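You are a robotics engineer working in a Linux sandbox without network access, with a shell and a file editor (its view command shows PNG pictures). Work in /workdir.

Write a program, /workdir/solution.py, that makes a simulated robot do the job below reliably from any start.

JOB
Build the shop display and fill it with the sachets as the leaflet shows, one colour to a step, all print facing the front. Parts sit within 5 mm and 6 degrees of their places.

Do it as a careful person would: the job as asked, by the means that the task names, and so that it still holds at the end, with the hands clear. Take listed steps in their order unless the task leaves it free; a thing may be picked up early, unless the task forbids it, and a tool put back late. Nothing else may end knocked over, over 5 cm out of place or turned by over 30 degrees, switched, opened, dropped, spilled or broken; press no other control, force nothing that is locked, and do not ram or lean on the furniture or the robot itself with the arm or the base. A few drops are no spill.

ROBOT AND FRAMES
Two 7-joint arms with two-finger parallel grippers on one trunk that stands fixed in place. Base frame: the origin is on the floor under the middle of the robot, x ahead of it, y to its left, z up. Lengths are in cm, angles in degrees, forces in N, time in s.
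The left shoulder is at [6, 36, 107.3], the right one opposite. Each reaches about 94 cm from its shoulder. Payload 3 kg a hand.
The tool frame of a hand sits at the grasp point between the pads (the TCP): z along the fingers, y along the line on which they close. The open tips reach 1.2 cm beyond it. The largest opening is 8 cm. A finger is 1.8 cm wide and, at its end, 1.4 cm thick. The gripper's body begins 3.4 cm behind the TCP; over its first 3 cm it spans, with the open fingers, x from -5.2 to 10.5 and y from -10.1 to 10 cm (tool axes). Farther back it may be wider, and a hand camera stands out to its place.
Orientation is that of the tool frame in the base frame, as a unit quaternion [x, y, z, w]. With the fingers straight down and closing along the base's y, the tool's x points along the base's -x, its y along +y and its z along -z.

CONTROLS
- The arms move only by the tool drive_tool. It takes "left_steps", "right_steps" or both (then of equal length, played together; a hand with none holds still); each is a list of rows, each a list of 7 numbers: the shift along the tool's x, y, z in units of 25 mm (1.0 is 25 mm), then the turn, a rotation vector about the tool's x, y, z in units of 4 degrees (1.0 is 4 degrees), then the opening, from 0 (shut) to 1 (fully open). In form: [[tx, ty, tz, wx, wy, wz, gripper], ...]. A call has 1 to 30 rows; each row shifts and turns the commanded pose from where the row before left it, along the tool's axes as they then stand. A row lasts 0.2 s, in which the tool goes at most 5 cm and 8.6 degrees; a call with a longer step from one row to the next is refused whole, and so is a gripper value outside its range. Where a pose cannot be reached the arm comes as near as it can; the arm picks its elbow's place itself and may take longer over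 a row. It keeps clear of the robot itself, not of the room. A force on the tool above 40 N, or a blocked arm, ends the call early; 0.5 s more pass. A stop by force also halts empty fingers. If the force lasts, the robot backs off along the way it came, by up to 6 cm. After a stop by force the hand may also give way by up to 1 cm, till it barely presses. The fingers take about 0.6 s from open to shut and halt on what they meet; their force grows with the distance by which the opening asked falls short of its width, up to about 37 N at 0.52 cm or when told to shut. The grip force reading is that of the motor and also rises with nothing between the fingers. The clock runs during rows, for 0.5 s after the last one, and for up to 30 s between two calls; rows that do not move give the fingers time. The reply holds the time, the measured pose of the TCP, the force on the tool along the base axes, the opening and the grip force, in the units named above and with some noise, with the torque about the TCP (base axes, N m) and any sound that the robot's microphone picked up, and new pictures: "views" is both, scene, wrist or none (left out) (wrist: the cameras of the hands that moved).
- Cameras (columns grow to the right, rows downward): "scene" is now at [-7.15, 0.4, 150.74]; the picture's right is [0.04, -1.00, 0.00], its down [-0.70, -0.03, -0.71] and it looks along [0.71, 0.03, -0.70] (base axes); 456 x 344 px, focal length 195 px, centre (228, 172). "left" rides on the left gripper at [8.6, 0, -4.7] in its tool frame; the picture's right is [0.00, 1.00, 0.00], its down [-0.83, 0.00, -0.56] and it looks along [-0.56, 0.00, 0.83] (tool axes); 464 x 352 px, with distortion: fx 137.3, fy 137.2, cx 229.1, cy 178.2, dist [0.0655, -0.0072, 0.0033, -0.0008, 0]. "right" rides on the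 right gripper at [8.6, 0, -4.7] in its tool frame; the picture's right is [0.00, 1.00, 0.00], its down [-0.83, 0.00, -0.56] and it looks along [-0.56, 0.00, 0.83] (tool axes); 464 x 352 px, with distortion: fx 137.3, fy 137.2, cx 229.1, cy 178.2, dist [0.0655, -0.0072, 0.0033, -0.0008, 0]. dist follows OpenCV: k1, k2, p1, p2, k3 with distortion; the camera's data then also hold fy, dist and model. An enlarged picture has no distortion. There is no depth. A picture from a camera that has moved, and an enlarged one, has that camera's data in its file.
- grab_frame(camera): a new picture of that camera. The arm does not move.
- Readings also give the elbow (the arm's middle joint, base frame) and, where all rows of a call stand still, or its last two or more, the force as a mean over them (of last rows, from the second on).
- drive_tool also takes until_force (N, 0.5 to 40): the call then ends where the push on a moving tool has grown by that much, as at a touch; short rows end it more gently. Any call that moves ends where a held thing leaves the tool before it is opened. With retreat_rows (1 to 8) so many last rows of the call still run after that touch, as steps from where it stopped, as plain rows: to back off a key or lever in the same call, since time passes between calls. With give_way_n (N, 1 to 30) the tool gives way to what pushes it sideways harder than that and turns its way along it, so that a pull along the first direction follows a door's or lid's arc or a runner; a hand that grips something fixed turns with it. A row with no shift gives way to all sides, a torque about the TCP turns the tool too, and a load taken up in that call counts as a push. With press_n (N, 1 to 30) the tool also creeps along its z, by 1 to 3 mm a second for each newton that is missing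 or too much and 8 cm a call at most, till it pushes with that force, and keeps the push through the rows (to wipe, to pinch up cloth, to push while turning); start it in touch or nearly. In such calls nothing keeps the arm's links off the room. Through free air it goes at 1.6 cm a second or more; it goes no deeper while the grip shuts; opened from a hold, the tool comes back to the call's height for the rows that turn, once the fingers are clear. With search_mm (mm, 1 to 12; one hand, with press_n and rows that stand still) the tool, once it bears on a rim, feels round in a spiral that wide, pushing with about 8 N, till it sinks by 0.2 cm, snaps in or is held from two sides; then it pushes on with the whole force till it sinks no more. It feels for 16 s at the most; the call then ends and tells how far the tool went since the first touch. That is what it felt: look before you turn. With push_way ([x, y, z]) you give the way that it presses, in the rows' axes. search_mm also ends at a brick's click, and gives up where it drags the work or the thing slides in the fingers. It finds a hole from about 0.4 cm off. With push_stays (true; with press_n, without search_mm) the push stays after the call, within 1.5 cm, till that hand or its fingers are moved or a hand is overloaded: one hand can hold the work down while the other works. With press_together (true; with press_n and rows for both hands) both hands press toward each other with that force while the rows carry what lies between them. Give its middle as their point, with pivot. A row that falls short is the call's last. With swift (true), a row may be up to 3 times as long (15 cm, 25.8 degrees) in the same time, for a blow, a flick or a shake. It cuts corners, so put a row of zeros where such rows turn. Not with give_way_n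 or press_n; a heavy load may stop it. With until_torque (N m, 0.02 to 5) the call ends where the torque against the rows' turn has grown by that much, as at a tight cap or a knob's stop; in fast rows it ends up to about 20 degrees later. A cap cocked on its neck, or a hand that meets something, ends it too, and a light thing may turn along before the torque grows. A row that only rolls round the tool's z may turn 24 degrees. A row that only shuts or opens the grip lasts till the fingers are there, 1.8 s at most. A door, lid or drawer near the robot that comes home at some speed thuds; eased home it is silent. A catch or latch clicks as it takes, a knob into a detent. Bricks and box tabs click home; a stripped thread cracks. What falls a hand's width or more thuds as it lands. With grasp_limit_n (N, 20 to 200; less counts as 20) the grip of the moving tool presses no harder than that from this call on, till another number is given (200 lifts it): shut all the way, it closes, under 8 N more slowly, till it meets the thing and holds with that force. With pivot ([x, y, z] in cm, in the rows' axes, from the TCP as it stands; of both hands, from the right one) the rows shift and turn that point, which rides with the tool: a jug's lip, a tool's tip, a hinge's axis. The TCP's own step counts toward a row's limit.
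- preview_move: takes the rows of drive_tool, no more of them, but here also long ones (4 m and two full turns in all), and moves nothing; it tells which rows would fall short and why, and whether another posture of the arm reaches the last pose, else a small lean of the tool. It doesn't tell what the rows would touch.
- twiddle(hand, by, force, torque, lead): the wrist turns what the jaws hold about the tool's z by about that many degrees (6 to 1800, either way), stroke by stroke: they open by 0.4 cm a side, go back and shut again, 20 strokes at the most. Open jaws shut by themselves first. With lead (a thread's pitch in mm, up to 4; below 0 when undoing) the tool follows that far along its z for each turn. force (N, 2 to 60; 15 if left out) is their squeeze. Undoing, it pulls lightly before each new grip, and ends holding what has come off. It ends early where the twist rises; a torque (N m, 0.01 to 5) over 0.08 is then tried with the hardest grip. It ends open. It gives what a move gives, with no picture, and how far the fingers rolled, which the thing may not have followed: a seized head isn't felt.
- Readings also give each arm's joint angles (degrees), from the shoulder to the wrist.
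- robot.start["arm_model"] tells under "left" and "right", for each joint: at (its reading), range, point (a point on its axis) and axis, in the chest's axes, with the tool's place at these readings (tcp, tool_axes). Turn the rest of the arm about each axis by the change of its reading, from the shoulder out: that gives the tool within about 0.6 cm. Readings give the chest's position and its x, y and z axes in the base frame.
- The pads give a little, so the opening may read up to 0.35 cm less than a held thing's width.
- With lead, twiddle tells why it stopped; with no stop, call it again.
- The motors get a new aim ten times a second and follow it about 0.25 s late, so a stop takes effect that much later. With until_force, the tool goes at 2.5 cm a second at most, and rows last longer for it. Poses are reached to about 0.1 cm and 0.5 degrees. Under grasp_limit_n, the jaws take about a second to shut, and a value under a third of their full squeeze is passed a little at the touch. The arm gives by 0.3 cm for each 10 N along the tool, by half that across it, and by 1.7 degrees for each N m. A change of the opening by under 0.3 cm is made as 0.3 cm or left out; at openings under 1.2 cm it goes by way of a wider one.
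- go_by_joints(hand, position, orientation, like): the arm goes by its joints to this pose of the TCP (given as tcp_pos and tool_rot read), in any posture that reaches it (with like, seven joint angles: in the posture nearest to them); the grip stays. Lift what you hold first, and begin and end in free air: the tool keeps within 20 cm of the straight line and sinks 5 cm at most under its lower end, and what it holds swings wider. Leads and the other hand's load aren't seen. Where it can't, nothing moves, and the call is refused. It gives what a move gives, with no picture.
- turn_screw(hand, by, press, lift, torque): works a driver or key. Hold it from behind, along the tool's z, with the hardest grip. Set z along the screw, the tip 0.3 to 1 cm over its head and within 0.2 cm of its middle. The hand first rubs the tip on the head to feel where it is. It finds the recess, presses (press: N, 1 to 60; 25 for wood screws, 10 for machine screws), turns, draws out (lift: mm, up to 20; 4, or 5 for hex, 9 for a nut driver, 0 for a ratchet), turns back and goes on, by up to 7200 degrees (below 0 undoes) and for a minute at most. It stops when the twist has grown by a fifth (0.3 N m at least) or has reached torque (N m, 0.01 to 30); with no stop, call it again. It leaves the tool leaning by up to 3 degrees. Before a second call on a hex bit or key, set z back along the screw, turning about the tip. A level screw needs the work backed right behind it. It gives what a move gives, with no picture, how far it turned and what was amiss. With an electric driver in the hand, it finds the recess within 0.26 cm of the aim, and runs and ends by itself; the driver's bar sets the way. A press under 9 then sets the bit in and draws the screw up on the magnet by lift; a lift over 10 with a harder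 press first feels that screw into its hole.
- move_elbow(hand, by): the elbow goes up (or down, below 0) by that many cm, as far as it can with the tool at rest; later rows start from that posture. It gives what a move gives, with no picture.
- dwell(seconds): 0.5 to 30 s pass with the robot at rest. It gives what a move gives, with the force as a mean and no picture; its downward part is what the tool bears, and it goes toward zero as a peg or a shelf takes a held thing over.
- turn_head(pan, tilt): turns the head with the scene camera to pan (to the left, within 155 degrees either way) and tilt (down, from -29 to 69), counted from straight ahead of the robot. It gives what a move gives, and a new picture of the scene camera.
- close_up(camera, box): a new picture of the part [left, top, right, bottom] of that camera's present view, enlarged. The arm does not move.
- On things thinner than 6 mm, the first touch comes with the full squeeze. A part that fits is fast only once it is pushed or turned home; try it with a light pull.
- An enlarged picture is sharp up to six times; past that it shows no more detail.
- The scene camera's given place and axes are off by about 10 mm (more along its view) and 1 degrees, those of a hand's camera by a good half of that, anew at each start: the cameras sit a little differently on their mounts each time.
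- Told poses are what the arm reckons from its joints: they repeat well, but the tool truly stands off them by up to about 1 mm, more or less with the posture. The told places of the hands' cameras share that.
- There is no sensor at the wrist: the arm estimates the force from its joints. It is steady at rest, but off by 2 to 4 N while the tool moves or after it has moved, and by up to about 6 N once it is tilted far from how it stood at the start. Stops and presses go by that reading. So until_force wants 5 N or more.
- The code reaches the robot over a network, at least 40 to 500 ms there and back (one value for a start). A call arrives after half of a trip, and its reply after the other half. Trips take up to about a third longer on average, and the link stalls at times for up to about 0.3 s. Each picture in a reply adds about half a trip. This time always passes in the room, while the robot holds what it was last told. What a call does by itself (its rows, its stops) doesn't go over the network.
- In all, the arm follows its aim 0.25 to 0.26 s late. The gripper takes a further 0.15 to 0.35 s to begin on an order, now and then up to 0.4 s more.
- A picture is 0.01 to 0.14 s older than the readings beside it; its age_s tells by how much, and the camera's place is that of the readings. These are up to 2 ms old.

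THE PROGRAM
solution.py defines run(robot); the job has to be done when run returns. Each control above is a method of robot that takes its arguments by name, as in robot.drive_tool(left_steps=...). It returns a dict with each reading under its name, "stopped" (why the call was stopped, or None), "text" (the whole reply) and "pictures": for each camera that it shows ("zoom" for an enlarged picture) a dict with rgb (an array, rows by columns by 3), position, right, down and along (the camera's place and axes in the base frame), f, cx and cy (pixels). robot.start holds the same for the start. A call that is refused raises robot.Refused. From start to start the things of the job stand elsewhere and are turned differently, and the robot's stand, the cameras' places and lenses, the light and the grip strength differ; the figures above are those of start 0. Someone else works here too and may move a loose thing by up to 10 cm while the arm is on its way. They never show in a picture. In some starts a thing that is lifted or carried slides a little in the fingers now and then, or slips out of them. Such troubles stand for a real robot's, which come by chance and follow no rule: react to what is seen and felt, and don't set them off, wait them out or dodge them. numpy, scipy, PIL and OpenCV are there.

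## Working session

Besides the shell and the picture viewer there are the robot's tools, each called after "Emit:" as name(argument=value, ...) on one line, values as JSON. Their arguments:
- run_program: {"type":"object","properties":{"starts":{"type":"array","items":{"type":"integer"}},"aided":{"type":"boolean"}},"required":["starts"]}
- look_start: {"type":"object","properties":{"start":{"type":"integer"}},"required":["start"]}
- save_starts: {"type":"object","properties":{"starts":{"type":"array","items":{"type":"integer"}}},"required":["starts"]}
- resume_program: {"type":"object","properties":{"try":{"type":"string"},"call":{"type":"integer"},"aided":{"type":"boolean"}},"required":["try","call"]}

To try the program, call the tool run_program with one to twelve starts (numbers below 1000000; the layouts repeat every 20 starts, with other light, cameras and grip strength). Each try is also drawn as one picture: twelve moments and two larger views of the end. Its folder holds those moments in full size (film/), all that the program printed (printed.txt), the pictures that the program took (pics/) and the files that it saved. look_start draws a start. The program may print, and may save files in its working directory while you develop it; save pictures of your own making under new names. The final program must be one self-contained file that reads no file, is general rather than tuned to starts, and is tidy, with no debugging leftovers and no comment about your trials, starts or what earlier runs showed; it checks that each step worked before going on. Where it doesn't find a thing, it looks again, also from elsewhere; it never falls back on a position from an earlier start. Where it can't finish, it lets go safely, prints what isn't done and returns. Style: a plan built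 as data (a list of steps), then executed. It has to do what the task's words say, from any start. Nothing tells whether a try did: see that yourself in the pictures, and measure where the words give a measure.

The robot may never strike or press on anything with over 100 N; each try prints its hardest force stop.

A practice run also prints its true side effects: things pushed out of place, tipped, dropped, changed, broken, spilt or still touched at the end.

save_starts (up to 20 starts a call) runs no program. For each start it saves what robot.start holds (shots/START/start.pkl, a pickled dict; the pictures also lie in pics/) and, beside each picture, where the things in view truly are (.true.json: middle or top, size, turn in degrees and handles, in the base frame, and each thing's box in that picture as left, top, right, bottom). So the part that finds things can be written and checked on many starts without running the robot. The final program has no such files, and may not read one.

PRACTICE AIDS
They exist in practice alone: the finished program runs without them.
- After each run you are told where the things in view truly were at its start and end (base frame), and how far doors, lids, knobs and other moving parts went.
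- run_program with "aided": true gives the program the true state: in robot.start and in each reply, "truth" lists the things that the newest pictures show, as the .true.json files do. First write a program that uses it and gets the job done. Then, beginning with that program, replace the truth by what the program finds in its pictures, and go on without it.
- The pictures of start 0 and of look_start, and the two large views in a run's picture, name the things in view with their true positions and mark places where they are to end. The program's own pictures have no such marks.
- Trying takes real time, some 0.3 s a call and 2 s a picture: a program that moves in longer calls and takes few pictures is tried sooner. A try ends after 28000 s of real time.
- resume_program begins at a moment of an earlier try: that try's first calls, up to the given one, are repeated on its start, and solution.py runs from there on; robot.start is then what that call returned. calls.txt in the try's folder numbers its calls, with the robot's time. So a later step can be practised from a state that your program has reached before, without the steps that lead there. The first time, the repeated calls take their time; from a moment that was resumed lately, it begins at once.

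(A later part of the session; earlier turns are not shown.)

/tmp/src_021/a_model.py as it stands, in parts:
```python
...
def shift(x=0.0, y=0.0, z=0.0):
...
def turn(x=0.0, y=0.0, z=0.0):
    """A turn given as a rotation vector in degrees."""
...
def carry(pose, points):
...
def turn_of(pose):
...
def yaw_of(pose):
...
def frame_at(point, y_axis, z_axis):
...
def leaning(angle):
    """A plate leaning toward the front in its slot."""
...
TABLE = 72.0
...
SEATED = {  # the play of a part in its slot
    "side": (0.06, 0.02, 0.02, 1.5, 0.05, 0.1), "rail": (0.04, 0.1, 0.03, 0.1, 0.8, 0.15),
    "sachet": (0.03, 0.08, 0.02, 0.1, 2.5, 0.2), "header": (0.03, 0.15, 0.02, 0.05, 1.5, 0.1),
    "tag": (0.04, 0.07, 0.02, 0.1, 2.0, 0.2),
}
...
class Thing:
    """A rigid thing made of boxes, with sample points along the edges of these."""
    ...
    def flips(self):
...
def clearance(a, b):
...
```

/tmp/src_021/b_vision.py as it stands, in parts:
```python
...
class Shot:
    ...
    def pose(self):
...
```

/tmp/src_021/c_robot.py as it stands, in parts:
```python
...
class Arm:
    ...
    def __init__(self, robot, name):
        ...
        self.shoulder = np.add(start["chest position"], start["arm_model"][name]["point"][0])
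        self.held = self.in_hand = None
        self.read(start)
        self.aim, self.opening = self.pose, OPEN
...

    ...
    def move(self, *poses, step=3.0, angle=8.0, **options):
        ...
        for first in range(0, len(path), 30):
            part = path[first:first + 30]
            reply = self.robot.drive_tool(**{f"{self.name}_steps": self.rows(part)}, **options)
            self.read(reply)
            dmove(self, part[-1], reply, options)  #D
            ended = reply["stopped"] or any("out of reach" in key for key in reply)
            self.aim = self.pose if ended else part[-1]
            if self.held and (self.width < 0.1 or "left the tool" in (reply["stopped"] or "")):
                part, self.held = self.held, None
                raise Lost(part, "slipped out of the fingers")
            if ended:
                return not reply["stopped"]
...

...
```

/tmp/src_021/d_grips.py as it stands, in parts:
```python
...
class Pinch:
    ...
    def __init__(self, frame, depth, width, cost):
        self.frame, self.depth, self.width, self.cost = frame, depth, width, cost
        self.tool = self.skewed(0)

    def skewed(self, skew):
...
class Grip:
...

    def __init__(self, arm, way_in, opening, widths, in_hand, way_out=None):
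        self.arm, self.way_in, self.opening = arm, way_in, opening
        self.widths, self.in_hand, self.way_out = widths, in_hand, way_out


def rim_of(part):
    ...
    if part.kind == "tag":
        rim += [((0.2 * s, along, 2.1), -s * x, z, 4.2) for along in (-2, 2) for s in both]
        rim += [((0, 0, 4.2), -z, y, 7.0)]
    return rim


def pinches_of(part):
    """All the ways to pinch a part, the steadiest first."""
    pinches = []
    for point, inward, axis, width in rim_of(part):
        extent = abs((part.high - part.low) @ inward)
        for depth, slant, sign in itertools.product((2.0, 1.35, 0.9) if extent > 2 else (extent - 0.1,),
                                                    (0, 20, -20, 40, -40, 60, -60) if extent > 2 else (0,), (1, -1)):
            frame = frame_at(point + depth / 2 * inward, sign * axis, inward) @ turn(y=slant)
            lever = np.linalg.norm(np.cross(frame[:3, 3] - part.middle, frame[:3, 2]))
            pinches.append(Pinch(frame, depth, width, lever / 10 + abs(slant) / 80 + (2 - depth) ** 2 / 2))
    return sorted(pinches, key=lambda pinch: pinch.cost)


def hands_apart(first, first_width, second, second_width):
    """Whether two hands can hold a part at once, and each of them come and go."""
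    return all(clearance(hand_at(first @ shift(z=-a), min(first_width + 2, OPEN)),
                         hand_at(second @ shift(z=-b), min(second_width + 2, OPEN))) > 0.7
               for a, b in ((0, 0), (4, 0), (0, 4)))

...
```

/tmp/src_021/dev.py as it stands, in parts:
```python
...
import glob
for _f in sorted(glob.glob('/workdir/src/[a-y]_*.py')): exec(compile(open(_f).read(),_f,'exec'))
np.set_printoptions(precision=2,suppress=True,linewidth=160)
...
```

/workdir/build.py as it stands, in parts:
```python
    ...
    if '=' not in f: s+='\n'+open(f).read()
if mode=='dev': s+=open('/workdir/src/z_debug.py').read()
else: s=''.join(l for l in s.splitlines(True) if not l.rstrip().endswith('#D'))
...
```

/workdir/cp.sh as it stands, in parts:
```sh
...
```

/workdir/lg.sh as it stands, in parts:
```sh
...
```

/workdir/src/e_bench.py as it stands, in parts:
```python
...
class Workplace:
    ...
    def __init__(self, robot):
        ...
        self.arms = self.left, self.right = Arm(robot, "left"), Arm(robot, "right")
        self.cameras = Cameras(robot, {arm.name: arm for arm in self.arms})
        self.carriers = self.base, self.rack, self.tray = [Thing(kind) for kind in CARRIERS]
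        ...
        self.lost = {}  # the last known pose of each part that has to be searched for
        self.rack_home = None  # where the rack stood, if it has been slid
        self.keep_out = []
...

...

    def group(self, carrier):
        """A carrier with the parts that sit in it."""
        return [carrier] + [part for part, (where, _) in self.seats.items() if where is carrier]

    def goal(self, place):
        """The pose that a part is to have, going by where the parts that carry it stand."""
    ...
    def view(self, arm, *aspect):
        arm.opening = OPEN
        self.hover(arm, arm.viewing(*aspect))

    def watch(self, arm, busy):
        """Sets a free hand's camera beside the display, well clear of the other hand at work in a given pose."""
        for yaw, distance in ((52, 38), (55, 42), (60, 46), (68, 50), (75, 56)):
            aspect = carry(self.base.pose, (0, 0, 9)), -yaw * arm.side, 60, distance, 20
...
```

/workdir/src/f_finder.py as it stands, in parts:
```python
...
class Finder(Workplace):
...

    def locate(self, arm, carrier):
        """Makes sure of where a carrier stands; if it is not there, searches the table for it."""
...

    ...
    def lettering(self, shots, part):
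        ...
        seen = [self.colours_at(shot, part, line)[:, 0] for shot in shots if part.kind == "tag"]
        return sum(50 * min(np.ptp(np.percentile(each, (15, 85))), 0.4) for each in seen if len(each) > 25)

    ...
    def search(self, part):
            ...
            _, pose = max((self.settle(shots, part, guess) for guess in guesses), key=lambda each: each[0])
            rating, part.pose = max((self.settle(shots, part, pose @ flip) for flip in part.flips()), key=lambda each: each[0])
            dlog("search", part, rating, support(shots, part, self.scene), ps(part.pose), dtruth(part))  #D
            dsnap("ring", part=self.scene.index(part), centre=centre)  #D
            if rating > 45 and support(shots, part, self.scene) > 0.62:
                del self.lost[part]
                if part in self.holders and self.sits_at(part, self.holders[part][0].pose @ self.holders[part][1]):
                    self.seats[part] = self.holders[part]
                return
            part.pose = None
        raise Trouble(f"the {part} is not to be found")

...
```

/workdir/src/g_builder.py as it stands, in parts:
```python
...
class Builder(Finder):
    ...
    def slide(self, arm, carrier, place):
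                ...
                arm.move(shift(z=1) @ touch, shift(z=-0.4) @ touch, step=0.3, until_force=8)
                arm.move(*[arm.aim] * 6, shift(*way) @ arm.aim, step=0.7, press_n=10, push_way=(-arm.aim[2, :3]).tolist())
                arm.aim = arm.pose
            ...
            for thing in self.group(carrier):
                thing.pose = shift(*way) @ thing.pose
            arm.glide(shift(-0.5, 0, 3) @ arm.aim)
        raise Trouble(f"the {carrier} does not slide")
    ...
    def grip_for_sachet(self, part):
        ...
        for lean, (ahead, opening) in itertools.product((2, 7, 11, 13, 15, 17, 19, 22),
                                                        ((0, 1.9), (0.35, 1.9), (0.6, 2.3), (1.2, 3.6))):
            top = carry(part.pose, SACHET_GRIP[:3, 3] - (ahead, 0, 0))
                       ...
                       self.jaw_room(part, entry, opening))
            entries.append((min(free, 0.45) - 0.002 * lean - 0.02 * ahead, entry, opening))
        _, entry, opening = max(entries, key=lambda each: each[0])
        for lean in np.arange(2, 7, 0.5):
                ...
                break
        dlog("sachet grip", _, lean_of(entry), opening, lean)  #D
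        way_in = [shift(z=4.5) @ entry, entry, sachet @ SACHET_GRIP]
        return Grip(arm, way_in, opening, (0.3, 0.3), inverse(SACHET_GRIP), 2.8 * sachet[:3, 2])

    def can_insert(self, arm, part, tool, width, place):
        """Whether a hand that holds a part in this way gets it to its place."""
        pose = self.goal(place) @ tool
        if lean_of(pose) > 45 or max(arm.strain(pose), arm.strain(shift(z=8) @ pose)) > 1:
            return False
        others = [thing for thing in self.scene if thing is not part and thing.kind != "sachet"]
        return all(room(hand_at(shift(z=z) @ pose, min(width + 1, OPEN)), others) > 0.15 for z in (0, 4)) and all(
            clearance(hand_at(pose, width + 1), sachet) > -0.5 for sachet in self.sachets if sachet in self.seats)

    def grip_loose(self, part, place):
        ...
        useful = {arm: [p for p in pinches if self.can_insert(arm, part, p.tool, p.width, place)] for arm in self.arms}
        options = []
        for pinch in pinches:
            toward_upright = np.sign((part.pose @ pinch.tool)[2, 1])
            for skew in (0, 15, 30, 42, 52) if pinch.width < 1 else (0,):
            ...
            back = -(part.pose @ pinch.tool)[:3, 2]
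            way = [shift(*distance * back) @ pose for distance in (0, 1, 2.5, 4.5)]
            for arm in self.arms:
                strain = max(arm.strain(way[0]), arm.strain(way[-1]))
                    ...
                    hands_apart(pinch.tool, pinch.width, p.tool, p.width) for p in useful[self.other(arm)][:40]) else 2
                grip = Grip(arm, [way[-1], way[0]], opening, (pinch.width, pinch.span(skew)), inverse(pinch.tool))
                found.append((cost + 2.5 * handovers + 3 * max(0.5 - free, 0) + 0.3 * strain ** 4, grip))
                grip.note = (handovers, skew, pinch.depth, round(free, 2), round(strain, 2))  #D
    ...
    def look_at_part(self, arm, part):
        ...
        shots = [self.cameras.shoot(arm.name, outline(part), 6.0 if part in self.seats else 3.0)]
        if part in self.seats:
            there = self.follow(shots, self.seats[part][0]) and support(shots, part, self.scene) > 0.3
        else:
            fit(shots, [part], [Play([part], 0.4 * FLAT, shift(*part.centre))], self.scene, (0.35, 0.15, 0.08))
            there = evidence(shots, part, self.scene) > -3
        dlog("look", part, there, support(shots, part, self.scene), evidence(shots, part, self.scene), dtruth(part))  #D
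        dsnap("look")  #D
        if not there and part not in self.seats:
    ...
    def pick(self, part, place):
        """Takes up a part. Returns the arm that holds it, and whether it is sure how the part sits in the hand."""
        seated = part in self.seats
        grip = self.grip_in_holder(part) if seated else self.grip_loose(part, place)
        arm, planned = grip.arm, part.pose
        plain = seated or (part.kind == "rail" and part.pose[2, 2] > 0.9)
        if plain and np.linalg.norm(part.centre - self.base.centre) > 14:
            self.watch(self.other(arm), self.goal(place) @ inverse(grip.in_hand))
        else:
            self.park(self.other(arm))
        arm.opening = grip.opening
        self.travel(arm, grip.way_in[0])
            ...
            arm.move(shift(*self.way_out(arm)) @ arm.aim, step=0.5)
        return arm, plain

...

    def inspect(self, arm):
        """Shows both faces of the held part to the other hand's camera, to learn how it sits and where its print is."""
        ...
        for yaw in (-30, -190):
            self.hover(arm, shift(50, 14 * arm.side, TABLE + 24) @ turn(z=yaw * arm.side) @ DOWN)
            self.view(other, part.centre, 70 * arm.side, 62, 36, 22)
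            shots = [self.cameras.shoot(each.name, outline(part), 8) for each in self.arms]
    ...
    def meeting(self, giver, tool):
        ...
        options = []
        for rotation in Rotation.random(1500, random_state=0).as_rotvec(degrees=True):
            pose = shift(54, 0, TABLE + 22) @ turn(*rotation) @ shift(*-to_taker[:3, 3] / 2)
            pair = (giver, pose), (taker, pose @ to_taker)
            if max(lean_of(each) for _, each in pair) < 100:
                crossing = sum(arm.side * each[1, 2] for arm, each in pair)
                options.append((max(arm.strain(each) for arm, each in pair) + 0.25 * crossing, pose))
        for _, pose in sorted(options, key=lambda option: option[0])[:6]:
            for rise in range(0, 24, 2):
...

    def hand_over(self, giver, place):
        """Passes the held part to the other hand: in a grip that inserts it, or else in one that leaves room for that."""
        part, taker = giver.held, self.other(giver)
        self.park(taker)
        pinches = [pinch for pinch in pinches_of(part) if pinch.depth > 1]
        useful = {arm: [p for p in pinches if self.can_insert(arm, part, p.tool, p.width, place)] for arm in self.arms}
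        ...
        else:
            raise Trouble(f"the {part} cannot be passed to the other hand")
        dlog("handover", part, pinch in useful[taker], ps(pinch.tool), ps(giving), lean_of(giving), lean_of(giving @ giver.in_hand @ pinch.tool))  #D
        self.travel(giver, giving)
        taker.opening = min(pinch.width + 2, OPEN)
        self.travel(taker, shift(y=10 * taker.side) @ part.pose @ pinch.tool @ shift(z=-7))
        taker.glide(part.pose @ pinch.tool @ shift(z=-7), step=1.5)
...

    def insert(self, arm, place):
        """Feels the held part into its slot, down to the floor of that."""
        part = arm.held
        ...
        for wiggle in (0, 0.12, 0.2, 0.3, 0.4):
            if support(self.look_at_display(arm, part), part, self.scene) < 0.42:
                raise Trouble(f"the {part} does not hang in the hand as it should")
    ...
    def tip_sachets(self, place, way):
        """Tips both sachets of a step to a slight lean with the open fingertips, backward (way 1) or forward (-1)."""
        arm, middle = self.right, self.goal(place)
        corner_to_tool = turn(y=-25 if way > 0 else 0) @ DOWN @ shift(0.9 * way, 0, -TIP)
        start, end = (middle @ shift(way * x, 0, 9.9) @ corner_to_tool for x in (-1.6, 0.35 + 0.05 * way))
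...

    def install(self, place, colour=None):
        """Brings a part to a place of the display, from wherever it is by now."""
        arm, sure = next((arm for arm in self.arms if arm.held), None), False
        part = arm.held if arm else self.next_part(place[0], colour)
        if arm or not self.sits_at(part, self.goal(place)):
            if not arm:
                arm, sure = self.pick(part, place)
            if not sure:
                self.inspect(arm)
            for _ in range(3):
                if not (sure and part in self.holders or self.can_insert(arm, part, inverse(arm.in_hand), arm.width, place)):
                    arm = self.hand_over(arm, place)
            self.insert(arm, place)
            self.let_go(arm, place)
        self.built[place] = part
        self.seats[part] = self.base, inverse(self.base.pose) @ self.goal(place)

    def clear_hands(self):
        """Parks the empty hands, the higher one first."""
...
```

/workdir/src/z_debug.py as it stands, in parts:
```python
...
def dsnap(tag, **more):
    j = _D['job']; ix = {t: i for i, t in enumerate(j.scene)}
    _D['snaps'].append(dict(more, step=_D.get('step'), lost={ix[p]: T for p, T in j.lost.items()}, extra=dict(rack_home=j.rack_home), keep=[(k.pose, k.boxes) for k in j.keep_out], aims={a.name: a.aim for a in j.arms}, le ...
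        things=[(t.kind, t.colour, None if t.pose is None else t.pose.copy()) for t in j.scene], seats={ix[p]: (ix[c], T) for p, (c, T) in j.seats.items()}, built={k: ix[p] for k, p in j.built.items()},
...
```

```bash
cd /workdir; cat > t7.py <<'E'
exec(open('src/dev.py').read())
ims=[]
for r,k in (('024_start16',125),('024_start5',111),('024_start6',128),('024_start7',183)):
    D=load(r)
    while D['snaps'][k]['tag']!='ring': k-=1
    shots,scene=snap(D,k); p=scene[D['snaps'][k]['part']]
    print(r,k,p,ps(p.pose),np.sort(carry(p.pose,p.corners)[:,2])[:4],p.pose[:3,0],[ (t['name'],t['centre'],t['tilt']) for t in D['snaps'][k]['truth'] if 'tag' in t['name']])
    ims.append(draw(shots[-1],[p],scene,1))
sheet(ims,2)
E
OMP_NUM_THREADS=1 python3 t7.py; for r in runs/024_start{0,10,11,2,16,5,6,7}; do echo $r; grep -E 'slipped' $r/log.txt | ./cp.sh 110; done; grep -c slipped runs/0{1,2}[0-9]_*/log.txt | grep -v ':0'
```

```text
024_start16 125 black tag [43.15 -0.78 72.36 -3.26 93.53  4.85] [71.83 71.97 72.09 72.23] [-0.06  0.01 -1.  ] []
024_start5 111 white tag [44.21 40.48 72.25 -2.03 91.32  2.47] [71.93 71.97 72.03 72.07] [-0.02  0.   -1.  ] []
024_start6 128 white tag [58.15 50.07 72.26  8.16 78.54 -8.89] [72.02 72.1  72.41 72.49] [ 0.19 -0.03 -0.98] []
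024_start7 183 white tag [ 50.33 -11.58  72.17   1.61  58.12  -2.08] [71.98 72.03 72.32 72.37] [ 0.53 -0.02 -0.85] []
runs/024_start0
runs/024_start10
runs/024_start11
[c197 s30] TROUBLE the side slipped out of the fingers
runs/024_start2
runs/024_start16
[c830 s124] TROUBLE the black tag slipped out of the fingers
[c866 s131] TROUBLE the white tag slipped out of the fingers
runs/024_start5
[c623 s110] TROUBLE the white tag slipped out of the fingers
runs/024_start6
runs/024_start7
[c221 s36] TROUBLE the rail slipped out of the fingers
[c300 s43] TROUBLE the rail slipped out of the fingers
[c418 s56] TROUBLE the rail slipped out of the fingers
runs/012_start3/log.txt:2
runs/013_start12/log.txt:1
runs/013_start14/log.txt:1
runs/013_start9/log.txt:1
runs/014_start9/log.txt:1
runs/020_start49/log.txt:1
runs/024_start11/log.txt:1
runs/024_start16/log.txt:2
runs/024_start5/log.txt:1
runs/024_start7/log.txt:3
```

View /workdir/pics/m.png

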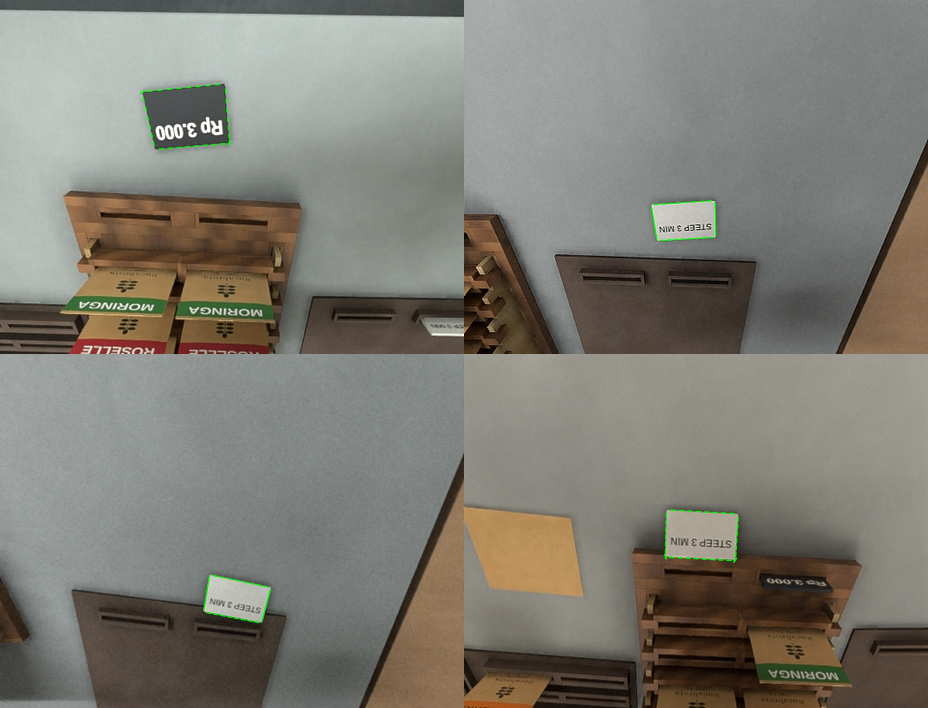

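```bash
cd /workdir; ./lg.sh 024_start16 'black tag slipped' 12 0 230; echo; ./lg.sh 024_start16 'white tag slipped' 6 22 200; echo; ./lg.sh 024_start5 'white tag slipped' 12 0 230
```

```text
[c818 s122] mv l [50. 14. 96.] err [.05 .02 .07] .2 F [-.1 -.1 -.2] w 6.96
[c819 s122] preview {'every row is in reach': ''}
[c820 s122] mv r [42.19 -6.63 110.51] err [-.09 -.01 .04] .3 F [-1. -.4 -1.] w 8.01
[c822 s122] inspect black tag [39.79 23.44 19.79 19.79] .89 [.02 -. 3.38 -. 159.53 -.] 
[c823 s123] preview {'every row is in reach': ''}
[c824 s123] mv l [50. 14. 96.] err [.08 . .03] .2 F [.6 -.9 -1.1] w 6.96
[c826 s123] inspect black tag [52.39 44.49 27.73 27.73] .43 [-.29 . 5.13 -. 148.53 -.] 
[c826 s124] watch 52 38
[c827 s124] preview {'every row is in reach': ''}
[c828 s124] mv r [49.29 -20.16 98.5] err [-.04 -.01 .03] .2 F [-.5 -.6 -1.2] w 8.01
[c829 s124] preview {'every row is in reach': ''}
[c830 s124] mv l [53.41 3.59 93.78] err [-.06 .05 .02] .4 F [.3 -1.2 -.8] w 4.95 STOP row 30 the held thing left the tool EXTRA {'heard': 'thud'}
[c830 s124] TROUBLE the black tag slipped out of the fingers

[c862 s130] follow tray [.96] [-.03 -.06 . . . .04] 
[c862 s130] look white tag True .83 15.92 
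[c863 s131] mv l [66.41 31.9 80.4] err [.04 .02 .07] .5 F [.1 -.7 1.1] w 8.01
[c864 s131] mv l [66.43 31.86 75.9] err [.01 -.02 .08] .1 F [.6 -.5 .3] w 8.01
[c865 s131] mv l [66.43 31.86 75.9] err [.01 -.01 .11] .1 F [.5 . .1] w 6.96
[c866 s131] mv l [66.43 31.86 79.1] err [.1 -.02 .06] .2 F [.6 .3 -1.4] w 4.53 STOP row 7 the held thing left the tool
[c866 s131] TROUBLE the white tag slipped out of the fingers
[c867 s132] preview {'every row is in reach': ''}
[c868 s132] mv r [52. -62. 104.] err [-.02 -.05 .02] .4 F [-.7 -1.3 -.4] w 8.01
[c869 s132] preview {'every row is in reach': ''}
[c870 s132] mv l [52. 62. 104.] err [-.07 -.05 .04] .4 F [.2 -2.3 .3] w .0
[c871 s132] preview {'every row is in reach': ''}
[c872 s132] mv l [55.7 22.79 102.45] err [.12 -.05 .06] .1 F [.6 -.5 -.3] w 8.01
[c874 s132] preview {'every row is in reach': ''}
[c875 s132] mv l [65.7 17.79 102.45] err [.07 -.05 .06] .1 F [.3 -.2 -1.5] w 8.01
[c877 s132] preview {'every row is in reach': ''}
[c878 s132] mv l [72.7 26.79 102.45] err [.07 . .03] .1 F [-1.2 -2.5 -.1] w 8.01
[c880 s132] preview {'every row is in reach': ''}
[c881 s132] mv l [72.7 36.79 102.45] err [.05 . -.] .1 F [.5 -1.6 .2] w 8.01
[c883 s132] preview {'every row is in reach': ''}
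[c884 s132] mv l [65.7 45.79 102.45] err [.01 -.02 -.04] .1 F [.3 -.5 .] w 8.01
[c886 s132] preview {'every row is in reach': ''}
[c887 s132] mv l [55.7 40.79 102.45] err [-.05 -.05 -.06] .1 F [.5 -1.8 .4] w 8.01
[c889 s132] preview {'every row is in reach': ''}
[c890 s132] mv l [63.7 31.79 102.45] err [.02 -.1 -.] .1 F [-1.3 .2 -1.4] w 8.01
[c891 s132] follow tray [.89] [.07 .12 . . . -.02] 
[c891 s132] search white tag 181.8 1.0 [66.47 31.88 72.62 .41 -1.04 .09] 
[c891 s133] watch 55 42
[c892 s133] preview {'every row is in reach': ''}

[c613 s108] search white tag 123.47 1.0 [44.82 42.21 71.94 -.24 -.52 -2.86] 
[c614 s109] preview {'every row is in reach': ''}
[c614 s109] grip white tag left .68 (0, 0, 2.0, .5, .98) [-.09 . 3.43 . 160. .] 20.52 8.0
[c615 s109] preview {'every row is in reach': ''}
[c616 s109] mv l [43.13 42.32 79.59] err [.08 -.07 .01] .3 F [.7 .1 2.6] w 7.75
[c617 s109] look white tag True .97 16.87 
[c618 s110] mv l [43.3 42.42 79.59] err [.03 -.05 .03] .3 F [.2 .2 1.7] w 7.75
[c619 s110] mv l [44.88 42.32 75.37] err [. -.04 .04] .3 F [.1 -.5 1.6] w 7.75
[c620 s110] mv l [44.88 42.32 75.37] err [.03 -.03 .04] .1 F [1.2 .2 1.6] w 6.94
[c621 s110] mv l [44.88 42.32 77.87] err [.04 -.04 .04] .1 F [-.2 1.2 -.1] w 6.94
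[c622 s110] preview {'every row is in reach': ''}
[c623 s110] mv l [50. 14. 96.] err [-5.12 28.35 -10.03] 33.8 F [-.4 .9 .9] w .0 STOP row 4 the held thing left the tool
[c623 s110] TROUBLE the white tag slipped out of the fingers
```

```bash
cd /workdir; grep -h 'sachet grip' runs/02[0-2]_*/log.txt | awk '{printf "%.1f\n",$6}' | sort -n | uniq -c | tr '\n' ';'; echo; grep -hE 'sachet grip|TROUBLE.*sachet|FAILED' runs/024_start7/log.txt | ./cp.sh 90 | head -60 | awk '{printf "%s | ",$0} END{print ""}' | sed 's/sachet grip//g; s/\[c[0-9]* /[/g'; ./lg.sh 024_start11 'does not hang' 4 1 200
```

```text
      4 0.1;      4 0.2;      5 0.3;     24 0.4;    123 0.5;
[s62]  .11 2.0 1.9 2.0 | [s64]  .11 2.0 1.9 2.0 | [s67]  .45 2.0 1.9 2.0 | [s68]  .45 2.0 1.9 2.0 | [s68] TROUBLE the green sachet was let go | [s70] TROUBLE no hand gets hold of the green sachet as it lies | [s71] TROUBLE no hand gets hold of the green sachet as it lies | [s72] TROUBLE no hand gets hold of the green sachet as it lies | [s73] TROUBLE no hand gets hold of the green sachet as it lies | [s74] FAILED set in the right green sachet | [s76]  .43 2.0 2.3 2.0 | [s77]  -.07 2.0 2.3 2.0 | [s78] TROUBLE the red sachet was not caught by the fingers | [s79]  -.46 2.0 2.3 2.0 | [s80]  -.46 2.0 2.3 2.0 | [s81] TROUBLE the red sachet was not caught by the fingers | [s82]  -.49 2.0 2.3 2.0 | [s83]  -.47 2.0 2.3 2.0 | [s84] TROUBLE the red sachet was not caught by the fingers | [s85]  -.43 2.0 2.3 2.0 | [s86]  -.46 2.0 2.3 2.0 | [s87] TROUBLE the red sachet was not caught by the fingers | [s88]  -.43 2.0 2.3 2.0 | [s89]  -.46 2.0 2.3 2.0 | [s90] TROUBLE the red sachet was not caught by the fingers | [s91] FAILED set in the left red sachet | [s92]  -.46 2.0 2.3 2.0 | [s93]  -.47 2.0 2.3 2.0 | [s94] TROUBLE the red sachet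 was not caught by the fingers | [s95]  -.41 2.0 2.3 2.0 | [s96]  -.46 2.0 2.3 2.0 | [s97] TROUBLE the red sachet was not caught by the fingers | [s98]  -.4 2.0 2.3 2.0 | [s99]  -.45 2.0 2.3 2.0 | [s100] TROUBLE the red sachet was not caught by the fingers | [s101]  -.46 2.0 2.3 2.0 | [s102]  -.45 2.0 2.3 2.0 | [s103] TROUBLE the red sachet was not caught by the fingers | [s104]  -.46 2.0 2.3 2.0 | [s105]  -.46 2.0 2.3 2.0 | [s106] TROUBLE the red sachet was not caught by the fingers | [s107] FAILED set in the right red sachet | [s109]  .45 2.0 1.9 2.0 | [s111]  .45 2.0 1.9 2.0 | [s114]  .45 2.0 1.9 2.0 | [s115]  .45 2.0 1.9 2.0 | [s119]  .24 22.0 1.9 6.5 | [s120]  .33 19.0 1.9 6.5 | [s123]  .45 2.0 1.9 2.0 | [s124]  .45 2.0 1.9 2.0 | [s128]  -.23 2.0 2.3 2.0 | [s129]  -.27 2.0 2.3 2.0 | [s130] TROUBLE the orange sachet was not caught by the fingers | [s131]  -.2 2.0 2.3 2.0 | [s132]  -.26 2.0 2.3 2.0 | [s133] TROUBLE the orange sachet was not caught by the fingers | [s134]  -.21 2.0 2.3 2.0 | [s135]  -.24 2.0 2.3 2.0 | [s136] TROUBLE the orange sachet was not caught by the fingers | [s137]  -.21 2.0 2.3 2.0 | 
[c245 s35] mv l [58.52 -2.32 84.61] err [-.05 .01 -.03] .2 F [-.4 1.1 -.7] w .56
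[c246 s35] mv l [58.52 -2.32 82.33] err [-.04 .05 .03] .2 F [.3 -.5 -.7] w .56
[c248 s35] follow base [.94] [.04 .02 . . . -.32] <base [-.03 -. .] yaw -91.0 tilt 0>
[c248 s35] inhand [-.17 -. -.11 . .58 -.] [-6, -3] [.34, .47] <side [-.17 -.05 -.12] yaw -91.0 tilt 0> <base [-.12 -.05 .] yaw -91.0 tilt 0>
[c248 s36] TROUBLE the side does not hang in the hand as it should
[c248 s37] FAILED set in the right side
```

```bash
cd /workdir; rm -rf /tmp/src_024; cp -r src /tmp/src_024; cat > e1.py <<'E'
exec(open('ed.py').read())
sub('c_robot.py',
'''        self.held = self.in_hand = None
''','''        self.partner = self.held = self.in_hand = None
''',
'''            if self.held and (self.width < 0.1 or "left the tool" in (reply["stopped"] or "")):
                part, self.held = self.held, None
                raise Lost(part, "slipped out of the fingers")
''','''            for arm in (self, self.partner):
                if arm.held and (reply[f"{arm.name}_width"] < 0.1 or "left the tool" in (reply["stopped"] or "")):
                    part, arm.held = arm.held, None
                    arm.read(reply)
                    raise Lost(part, "slipped out of the fingers")
''',
'''            part = path[first:first + 30]
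            reply = self.robot.drive_tool(**{f"{self.name}_steps": self.rows(part)}, **options)
''','''            stage = path[first:first + 30]
            reply = self.robot.drive_tool(**{f"{self.name}_steps": self.rows(stage)}, **options)
''','dmove(self, part[-1]','dmove(self, stage[-1]','else part[-1]','else stage[-1]')
sub('e_bench.py','''        self.cameras = Cameras(''','''        self.left.partner, self.right.partner = self.right, self.left
        self.cameras = Cameras(''')
redef('e_bench.py','other','')
import re,glob
for f in glob.glob('src/[a-y]_*.py'):
    s=open(f).read(); s=re.sub(r'self\.other\((\w+)\)',r'\1.partner',s); s=s.replace('#D\n\n\n\n    def group','#D\n\n    def group'); open(f,'w').write(s)
sub('d_grips.py',
'''        rim += [((0.2 * s, along, 2.1), -s * x, z, 4.2) for along in (-2, 2) for s in both]
        rim += [((0, 0, 4.2), -z, y, 7.0)]
''','''        rim += [((0.2 * s, along, 2.1), -s * x, z, 4.2) for along in (-2, 0, 2) for s in both]
        rim += [((0.2 * s, 0, up), -s * x, y, 7.0) for up in (1.0, 2.1, 3.2) for s in both]
        rim += [((0, 0, 2.1 + 2.1 * s), -s * z, y, 7.0) for s in both]
''')
redef('d_grips.py','pinches_of','''
def pinches_of(part):
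    """All the ways to pinch a part that keep the rest of the hand off it, the steadiest first."""
    pinches, body = [], Thing(part.kind, np.eye(4), part.colour)
    for point, inward, axis, width in rim_of(part):
        extent = abs((part.high - part.low) @ inward)
        if extent > 2:
            reaches = [(depth, slant, depth / 2) for depth in (2.0, 1.35, 0.9) for slant in range(-60, 61, 20)]
        else:  # round the edges of a plate, where no corner of a finger may stand out beyond its far face
            reaches = [(extent - 0.1, slant, (extent - 0.1) / 2 - abs(slant) / 65) for slant in (-20, 0, 20)]
        for (depth, slant, middle), sign in itertools.product(reaches, (1, -1)):
            frame = frame_at(point + middle * inward, sign * axis, inward) @ turn(y=slant)
            lever = np.linalg.norm(np.cross(frame[:3, 3] - part.middle, frame[:3, 2]))
            pinch = Pinch(frame, depth, width, lever / 10 + abs(slant) / 80 + (2 - depth) ** 2 / 2)
            if clearance(hand_at(pinch.tool, width + 0.6), body) > 0.2:
                pinches.append(pinch)
    return sorted(pinches, key=lambda pinch: pinch.cost)
''')
sub('f_finder.py','50 * min(np.ptp(np.percentile(each, (15, 85))), 0.4) for','50 * min(np.ptp(np.percentile(each, (15, 85))) - 0.15, 0.25) for')
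E
python3 e1.py; cat > t8.py <<'E'
exec(open('src/dev.py').read())
for k,c in (('side',None),('rail',None),('sachet','red'),('header',None),('tag','white')):
    t=time.time(); P=pinches_of(Thing(k,None,c)); print(k,len(P),round(time.time()-t,2), sorted({(round(p.width,1),round(p.depth,2)) for p in P}))
for r,k in (('024_start16',125),('024_start5',111),('024_start6',128),('024_start7',183),('024_start16',120),('024_start5',108),('024_start16',132)):
    D=load(r); j=restore(D,k); shots,_=snap(D,k); p=j.scene[D['snaps'][k]['part']]; pose=p.pose
    print(r,k,p,[round(j.settle(shots,p,pose@f)[0]) for f in p.flips()],end=' ')
    p.pose=pose; fit(shots,[p],[Play([p],(.3,.3,.3,3,3,3),p.pose@shift(*p.middle))],j.scene,(.1,.05))
    print(np.sort(carry(p.pose,p.corners)[:,2])[:4])
E
OMP_NUM_THREADS=1 python3 t8.py
```

```text
side 588 0.3 [(0.6, 0.9), (0.6, 1.35), (0.6, 2.0), (3.8, np.float64(0.5)), (5.4, np.float64(0.5)), (7.0, np.float64(0.5))]
rail 1120 0.59 [(2.2, 0.9), (2.2, 1.35), (2.2, 2.0), (2.8, 0.9), (2.8, 1.35), (2.8, 2.0)]
sachet 728 0.28 [(0.3, 0.9), (0.3, 1.35), (0.3, 2.0)]
header 1016 0.52 [(0.4, 0.9), (0.4, 1.35), (0.4, 2.0)]
tag 628 0.19 [(0.4, 0.9), (0.4, 1.35), (0.4, 2.0), (4.2, np.float64(0.3)), (7.0, np.float64(0.3)), (7.0, 0.9), (7.0, 1.35), (7.0, 2.0)]
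024_start16 125 black tag [107, 62, 76, 76] [71.83 71.84 72.05 72.06]
024_start5 111 white tag [161, 101, 122, 122] [71.95 71.99 72.05 72.09]
024_start6 128 white tag [168, 136, 155, 155] [72.03 72.1  72.42 72.49]
024_start7 183 white tag [144, 94, 115, 115] [72.   72.02 72.34 72.36]
024_start16 120 black tag [180, 143, 142, 142] [71.85 71.85 71.95 71.95]
024_start5 108 white tag [97, 62, 79, 79] [71.94 71.94 71.95 71.95]
024_start16 132 white tag [156, 152, 149, 149] [72.59 72.6  72.64 72.65]
```

```bash
cd /workdir; cat > e2.py <<'E'
exec(open('ed.py').read())
sub('e_bench.py','''        self.rack_home = None''','''        self.unread = set()  # the loose parts of which it is not known where their print is
        self.rack_home = None''')
sub('f_finder.py',
'''            rating, part.pose = max((self.settle(shots, part, pose @ flip) for flip in part.flips()), key=lambda each: each[0])
''','''            flipped = [self.settle(shots, part, pose @ flip) for flip in part.flips()]
            rating, part.pose = max(flipped, key=lambda each: each[0])
''',
'''                del self.lost[part]
''','''                del self.lost[part]
                self.unread.discard(part)
                if part.kind != "rail" and sum(each > rating - 10 for each, _ in flipped) > 1:
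                    self.unread.add(part)
''')
sub('d_grips.py','''    def __init__(self, arm, way_in, opening, widths, in_hand, way_out=None):
        self.arm, self.way_in, self.opening = arm, way_in, opening
        self.widths, self.in_hand, self.way_out = widths, in_hand, way_out
''','''    def __init__(self, arm, way_in, opening, widths, in_hand, way_out=None, ready=True, free=np.inf):
        self.arm, self.way_in, self.opening = arm, way_in, opening
        self.widths, self.in_hand, self.way_out = widths, in_hand, way_out
        self.ready = ready  # whether the part can go straight to its place in this grip
        self.free = free  # the fingers' clearance on their way in
''')
sub('g_builder.py',
'''((0, 1.9), (0.35, 1.9), (0.6, 2.3), (1.2, 3.6))):''','''((0, 1.9), (0.35, 1.9), (-0.35, 1.9), (0.6, 2.3), (1.2, 3.6))):''',
'''- 0.02 * ahead, entry, opening))
        _, entry, opening = max''','''- 0.02 * abs(ahead), entry, opening))
        free, entry, opening = max''',
'dlog("sachet grip", _,','dlog("sachet grip", free,',
'''inverse(SACHET_GRIP), 2.8 * sachet[:3, 2])
''','''inverse(SACHET_GRIP), 2.8 * sachet[:3, 2], free=free)

    def stroke(self, start, end, opening):
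        """Lets the right hand's fingertips down at one pose, and pushes gently to another."""
        arm = self.right
        arm.opening = opening
        self.travel(arm, shift(z=3) @ start)
        if arm.move(start, step=0.5, until_force=7):
            arm.move(end, end, step=0.2)
        arm.glide(shift(z=0.5) @ start, shift(z=3) @ start, step=0.7)

    def tip_in_rack(self, part):
        """Tips a sachet away from the one behind it, with a corner of the fingertips."""
        top = carry(self.rack.pose @ self.seats[part][1], (-0.6, 0, 10))
        corner_to_tool = turn(z=yaw_of(self.rack.pose)) @ turn(y=-22) @ DOWN @ shift(-0.9, 0, -TIP)
        self.stroke(shift(*carry(part.pose, (0.6, 0, 10))) @ corner_to_tool, shift(*top) @ corner_to_tool, 1.9)
''',
'''    def can_insert(self, arm, part, tool, width, place):''','''    def can_insert(self, arm, part, tool, width, place, margin=0.15):''',
'''        if lean_of(pose) > 45 or max(arm.strain(pose), arm.strain(shift(z=8) @ pose)) > 1:
            return False
''','''        strain = max(arm.strain(pose), arm.strain(shift(z=8) @ pose))
        if lean_of(pose) > (74 if part.kind == "tag" else 48) - 20 * margin or strain > 1.015 - 0.1 * margin:
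            return False
''',
'''others) > 0.15 for z in (0, 4)) and all(
            clearance(hand_at(pose, width + 1), sachet) > -0.5 for''','''others) > margin for z in (0, 4)) and all(
            clearance(hand_at(pose, width + 1), sachet) > margin - 0.65 for''',
'''            way = [shift(*distance * back) @ pose for distance in (0, 1, 2.5, 4.5)]
''','''            onto_table = 0.3 if pinch.depth < 0.9 else 0  # the fingertips are to touch what the plate lies on
            way = [shift(*distance * back) @ pose for distance in (onto_table, 1, 2.5, 4.5)]
            deeper = shift(*-onto_table * back)
''',
'''                grip = Grip(arm, [way[-1], way[0]], opening, (pinch.width, pinch.span(skew)), inverse(pinch.tool))
''','''                grip = Grip(arm, [way[-1], deeper @ pose], opening, (pinch.width, pinch.span(skew)),
                            inverse(deeper @ part.pose @ pinch.tool) @ part.pose,
                            ready=not (handovers or skew or part in self.unread))
''',
'''        if part in self.seats:
            there = self.follow(shots, self.seats[part][0]) and support(shots, part, self.scene) > 0.3
''','''        if part in self.seats:
            there = self.follow(shots, self.seats[part][0])
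            if there and part.kind == "sachet":
                self.find_leans(shots, [part] + [each for each in self.group(self.rack) if clearance(each, part) < 5
                                                 and each.kind == "sachet" and each is not part])
            there = there and support(shots, part, self.scene) > 0.3
''',
'''        """Takes up a part. Returns the arm that holds it, and whether it is sure how the part sits in the hand."""''',
'''        """Takes up a part. Returns the arm that holds it, and whether it is ready to go straight to its place."""''',
'''        plain = seated or (part.kind == "rail" and part.pose[2, 2] > 0.9)
        if plain and np''','''        if grip.ready and lean_of(grip.way_in[0]) < 30 and np''',
'''            grip = self.grip_in_holder(part)
        else:
            grip.way_in''','''            grip = self.grip_in_holder(part)
            if grip.free < 0.05:
                self.tip_in_rack(part)
                self.travel(arm, grip.way_in[0])
                self.look_at_part(arm, part)
                grip = self.grip_in_holder(part)
        else:
            grip.way_in''',
'return arm, plain','return arm, grip.ready',
'''    def insert(self, arm, place):
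        """Feels the held part into its slot, down to the floor of that."""''','''    def insert(self, arm, place, least_support):
        """Feels the held part into its slot, down to the floor of that."""''',
'part, self.scene) < 0.42:','part, self.scene) < least_support:',
'''        arm.opening = OPEN
        self.travel(arm, shift(z=3) @ start)
        if arm.move(start, step=0.5, until_force=7):
            arm.move(end, end, step=0.2)
        arm.glide(shift(z=0.5) @ start, shift(z=3) @ start, step=0.7)
''','''        self.stroke(start, end, OPEN)
''',
'        arm, middle = self.right, self.goal(place)\n','        middle = self.goal(place)\n',
'''                arm.move(*[arm.aim] * 6, shift(*way) @ arm.aim, step=0.7, press_n=10''','''                arm.move(*[arm.aim] * 6, shift(*way) @ arm.aim, step=0.4, press_n=10''',
'''                thing.pose = shift(*way) @ thing.pose
            arm.glide''','''                thing.pose = shift(*(arm.pose - touch)[:2, 3]) @ thing.pose
            arm.glide''',
)
redef('g_builder.py','install','''
    def install(self, place, colour=None):
        """Brings a part to a place of the display, from wherever it is by now."""
        arm, ready = next((arm for arm in self.arms if arm.held), None), False
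        part = arm.held if arm else self.next_part(place[0], colour)
        if arm or not self.sits_at(part, self.goal(place)):
            if not arm:
                arm, ready = self.pick(part, place)
            if not ready:
                self.inspect(arm)
                for _ in range(3):
                    if not self.can_insert(arm, part, inverse(arm.in_hand), arm.width, place, margin=-0.15):
                        arm = self.hand_over(arm, place)
            self.insert(arm, place, 0.42 if ready else 0.25)
            self.let_go(arm, place)
        self.built[place] = part
        self.seats[part] = self.base, inverse(self.base.pose) @ self.goal(place)
''')
sub('f_finder.py','''    def locate(self, arm, carrier):''','''    def find_leans(self, shots, sachets):
        """Tries other leans for those of some seated sachets that the pictures do not show as fitted."""
        for sachet in (each for each in sachets if support(shots, each, self.scene) < 0.7):
            carrier, seat = self.seats[sachet]
            results = [(evidence(shots, sachet, self.scene) + 4, sachet.pose)]
            for lean in range(-8, 9, 2):
                sachet.pose = carrier.pose @ seat @ leaning(lean)
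                fit(shots, [sachet], [Play([sachet], SEATED["sachet"])], self.scene)
                results.append((evidence(shots, sachet, self.scene), sachet.pose))
            sachet.pose = max(results, key=lambda result: result[0])[1]
            dlog("leans", sachet, [(round(r), round(turn_of(inverse(carrier.pose) @ p)[1])) for r, p in results], dtruth(sachet))  #D

    def locate(self, arm, carrier):''')
sub('z_debug.py','extra=dict(rack_home=j.rack_home)','extra=dict(rack_home=j.rack_home), unread=[ix[p] for p in j.unread]')
E
python3 e2.py; cat > t9.py <<'E'
exec(open('src/dev.py').read())
for r,k,place in (('024_start16',125,('tag',1)),('024_start5',111,('tag',-1)),('024_start6',128,('tag',-1)),('024_start7',183,('tag',-1)),('024_start16',120,('tag',1)),('024_start5',108,('tag',-1))):
    D=load(r); j=restore(D,k); p=j.scene[D['snaps'][k]['part']]; j.lost={}
    for a in j.arms: a.pose=a.aim=shift(52,62*a.side,104)@DOWN
    t=time.time()
    try: g=j.grip_loose(p,place); print('   ',g.ready,lean_of(j.goal(place)@inverse(g.in_hand)),round(time.time()-t,1))
    except Trouble as e: print(e)
E
OMP_NUM_THREADS=1 python3 t9.py
```

```text
preview {}
grip black tag right 5.37 (1, 0, np.float64(0.30000000000000004), np.float64(0.18), np.float64(0.62)) [-1.11  0.    0.73 -0.   70.   -0.  ] 16.49 7.8
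    False 110.0 14.1
preview {}
grip white tag left 3.53 (0, 0, np.float64(0.30000000000000004), np.float64(0.05), np.float64(0.96)) [ -1.11  -0.     3.47 147.45   0.   103.24] 21.33 7.8
    True 70.00000000000001 8.9
preview {}
grip white tag left 6.59 (2, 0, np.float64(0.30000000000000004), np.float64(0.5), np.float64(0.15)) [-0.85 -0.    3.2   0.   90.   -0.  ] 11.15 8.0
    False 90.0 6.5
preview {}
grip white tag left 1.9 (0, 0, np.float64(0.30000000000000004), np.float64(0.49), np.float64(0.61)) [  -1.11   -0.      3.47 -147.45    0.   -103.24] 11.87 8.0
    True 70.00000000000001 13.6
preview {}
grip black tag left 0.45 (0, 0, 2.0, np.float64(0.5), np.float64(0.6)) [ -0.09  -0.     3.43  -0.   160.    -0.  ] 21.06 8.0
    True 19.999999999999993 5.6
preview {}
grip white tag left 0.68 (0, 0, 2.0, np.float64(0.5), np.float64(0.98)) [ -0.09  -0.     3.43   0.   160.    -0.  ] 20.52 8.0
    True 19.999999999999993 8.2
```

```bash
cd /workdir; cat > e3.py <<'E'
exec(open('ed.py').read())
sub('g_builder.py',
'''            self.hover(arm, shift(50, 14 * arm.side, TABLE + 24) @ turn(z=yaw * arm.side) @ DOWN)
''','''            self.hover(arm, shift(*self.beside_display(arm.side), TABLE + 24) @ turn(z=yaw * arm.side) @ DOWN)
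''',
'''    def inspect(self, arm):''','''    def beside_display(self, side):
        """A place over which a part can be handled without its falling into the display."""
        return 50, self.base.pose[1, 3] + 21 * side

    def inspect(self, arm):''',
'''        for rotation in Rotation.random(1500, random_state=0).as_rotvec(degrees=True):
            pose = shift(54, 0, TABLE + 22) @ turn(*rotation) @ shift(*-to_taker[:3, 3] / 2)
''','''        rotations = Rotation.random(1500, random_state=0).as_rotvec(degrees=True)
        for (spot, cost), rotation in itertools.product(((self.beside_display(1), 0), ((54, 0), 0.3)), rotations):
            pose = shift(*spot, TABLE + 22) @ turn(*rotation) @ shift(*-to_taker[:3, 3] / 2)
''',
'''                options.append((max(arm.strain(each) for arm, each in pair) + 0.25 * crossing, pose))
''','''                strain = max(arm.strain(each) for arm, each in pair)
                options.append((cost + strain + 5 * max(strain - 0.85, 0) + 0.25 * crossing, pose))
''',
'''    def hand_over(self, giver, place):
        """Passes the held part to the other hand: in a grip that inserts it, or else in one that leaves room for that."""
        part, taker = giver.held, giver.partner
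        self.park(taker)
''','''    def next_grip(self, giver, place):
        """The other hand's pinch, one that inserts the part or else leaves room for that, and the giver's pose."""
        part, taker = giver.held, giver.partner
''',
'''                break
        else:
            raise Trouble(f"the {part} cannot be passed to the other hand")
        dlog("handover", part, pinch in useful[taker], ps(pinch.tool), ps(giving), lean_of(giving), lean_of(giving @ giver.in_hand @ pinch.tool))  #D
''','''                dlog("handover", part, pinch in useful[taker], pinch.width, ps(pinch.tool), ps(giving), lean_of(giving), lean_of(giving @ giver.in_hand @ pinch.tool), len(useful[taker]))  #D
                return pinch, giving
        raise Trouble(f"the {part} cannot be passed to the other hand")

    def hand_over(self, giver, place):
        """Passes the held part to the other hand."""
        part, taker = giver.held, giver.partner
        self.park(taker)
        pinch, giving = self.next_grip(giver, place)
''')
E
python3 e3.py; cat > t9.py <<'E'
exec(open('src/dev.py').read())
_dl=dlog
def dlog(*a):
    if a[0]!='preview': print('   ',*[round(float(x),2) if isinstance(x,float) else np.array(x,float) if isinstance(x,tuple) else x for x in a])
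def chain(j,p,place):
    for a in j.arms: a.pose=a.aim=shift(52,62*a.side,104)@DOWN; a.held=None; a.width=8
    try:
        g=j.grip_loose(p,place); a=g.arm; a.held=p; a.in_hand=g.in_hand; a.width=g.widths[0]
        for n in range(4):
            a.aim=shift(*j.beside_display(a.side),TABLE+24)@turn(z=-190*a.side)@DOWN; a.stands_at(a.aim)
            if j.can_insert(a,p,inverse(a.in_hand),a.width,place,margin=-.15): print('  OK',n); return
            pinch,giving=j.next_grip(a,place); a.held=None; a.pose=a.aim=shift(52,62*a.side,104)@DOWN; a=a.partner; a.held=p; a.in_hand=inverse(pinch.tool); a.width=pinch.width
    except Trouble as e: print('  FAIL',e)
if __name__=='__main__':
  for r,k,place in (('024_start16',125,('tag',1)),('024_start6',128,('tag',-1)),('024_start7',183,('tag',-1))):
    D=load(r)
    for f in (0,2):
        j=restore(D,k); p=j.scene[D['snaps'][k]['part']]; j.lost={}; p.pose=p.pose@p.flips()[f]; print(r,f); chain(j,p,place)
E
OMP_NUM_THREADS=1 python3 t9.py | ./cp.sh
```

```text
024_start16 0
 grip black tag right 5.37 [1. . .3 .18 .62] [-1.11 . .73 -. 70. -.] 16.49 7.8
 FAIL the black tag cannot be passed to the other hand
024_start16 2
 grip black tag left 5.79 [1. . .3 .04 .59] [1.11 -. 1.27 147.45 . -103.24] 16.49 7.8
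 handover black tag True 7.0 [-.2 . 4.07 . 160. .] [49.85 20.49 93.11 113.62 107.5 -75.05] 51.65 50.58 5
 OK 1
024_start6 0
 grip white tag left 6.59 [2. . .3 .5 .15] [-.85 -. 3.2 . 90. -.] 11.15 8.0
 handover white tag False 7.0 [.2 . .13 . -20. .] [51.17 33.57 93.35 46.72 -126.65 91.8] 70.21 67.02 6
 handover white tag True 7.0 [-.2 . 4.07 . 160. .] [49.75 30.74 98.38 -86.12 35.17 38.21] 89.28 90.72 6
 OK 2
024_start6 2
 grip white tag left 4.09 [1. . .3 .5 .15] [.85 . 1. -. -90. .] 11.15 8.0
 handover white tag True 7.0 [-.2 . 4.07 . 160. .] [51.17 33.57 93.35 46.72 -126.65 91.8] 70.21 67.02 6
 OK 1
024_start7 0
 grip white tag left 1.9 [. . .3 .49 .61] [-1.11 -. 3.47 -147.45 . -103.24] 11.87 8.0
 OK 0
024_start7 2
 grip white tag right 4.27 [1. . .3 .5 .55] [1.11 -. 1.83 -. -70. -.] 11.87 8.0
 FAIL the white tag cannot be passed to the other hand
```

```bash
cd /workdir; cat > e4.py <<'E'
exec(open('ed.py').read())
sub('d_grips.py','''            reaches = [(depth, slant, depth / 2) for depth''','''            reaches = [(depth, slant, shift()) for depth''',
'''(extent - 0.1, slant, (extent - 0.1) / 2 - abs(slant) / 65) for''','''(extent - 0.1, slant, shift(slant / 40, 0, -abs(slant) / 65)) for''',
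'''(depth, slant, middle), sign''','''(depth, slant, offset), sign''',
'''frame_at(point + middle * inward, sign * axis, inward) @ turn''','''frame_at(point + depth / 2 * inward, sign * axis, inward) @ offset @ turn''',
'for up in (1.0, 2.1, 3.2)','for up in (0.8, 2.1, 3.4)',
'''        self.tool = self.skewed(0)
''','''        self.tool, self.shallow = self.skewed(0), depth < 0.8
''')
sub('g_builder.py','0.3 if pinch.depth < 0.9 else 0','0.3 if pinch.shallow else 0',
'if pinch.depth > 1]','if not pinch.shallow]',
'''        options = []
        for pinch in pinches:
            toward''','''        takers = {arm: [p for p in useful[arm.partner] if not p.shallow][:40] for arm in self.arms}
        options = []
        for pinch in pinches:
            toward''','for p in useful[arm.partner][:40]) else 2','for p in takers[arm]) else 2')
E
python3 e4.py; OMP_NUM_THREADS=1 python3 t9.py | ./cp.sh
```

```text
024_start16 0
 grip black tag right 5.4 [1. . .3 .16 .62] [-1.11 . 1.03 -. 70. -.] 16.49 7.8
 handover black tag True 7.0 [-.27 . 4.5 . 160. .] [48.72 18. 93.83 -58.71 116.8 -21.47] 50.85 58.0 9
 OK 1
024_start16 2
 grip black tag left 5.62 [1. . .3 .08 .58] [1.11 . 1.87 147.45 . -103.24] 16.49 7.8
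 FAIL the black tag cannot be passed to the other hand
024_start6 0
 grip white tag left 6.61 [2. . .3 .5 .16] [-.85 -. 3.4 . 90. -.] 11.15 8.0
 handover white tag False 7.0 [.2 . .13 . -20. .] [51.25 33.6 93.3 46.72 -126.65 91.8] 70.21 67.02 10
 handover white tag True 7.0 [-.2 . 4.07 . 160. .] [49.75 30.74 98.38 -86.12 35.17 38.21] 89.28 90.72 10
 OK 2
024_start6 2
 grip white tag left 4.11 [1. . .3 .5 .16] [.85 . .8 -. -90. .] 11.15 8.0
 handover white tag True 7.0 [-.2 . 4.07 . 160. .] [51.25 33.6 93.3 46.72 -126.65 91.8] 70.21 67.02 10
 OK 1
024_start7 0
 grip white tag left 2.07 [. . .3 .42 .61] [-1.11 -. 3.17 -147.45 . -103.24] 11.87 8.0
 OK 0
024_start7 2
 grip white tag right 4.44 [1. . .3 .49 .65] [.85 -. .8 . -90. .] 31.86 8.0
 handover white tag True 7.0 [-.2 . 4.07 . 160. .] [51.56 12.96 93.73 -24.78 -147.95 -66.31] 50.15 82.7 17
 OK 1
```

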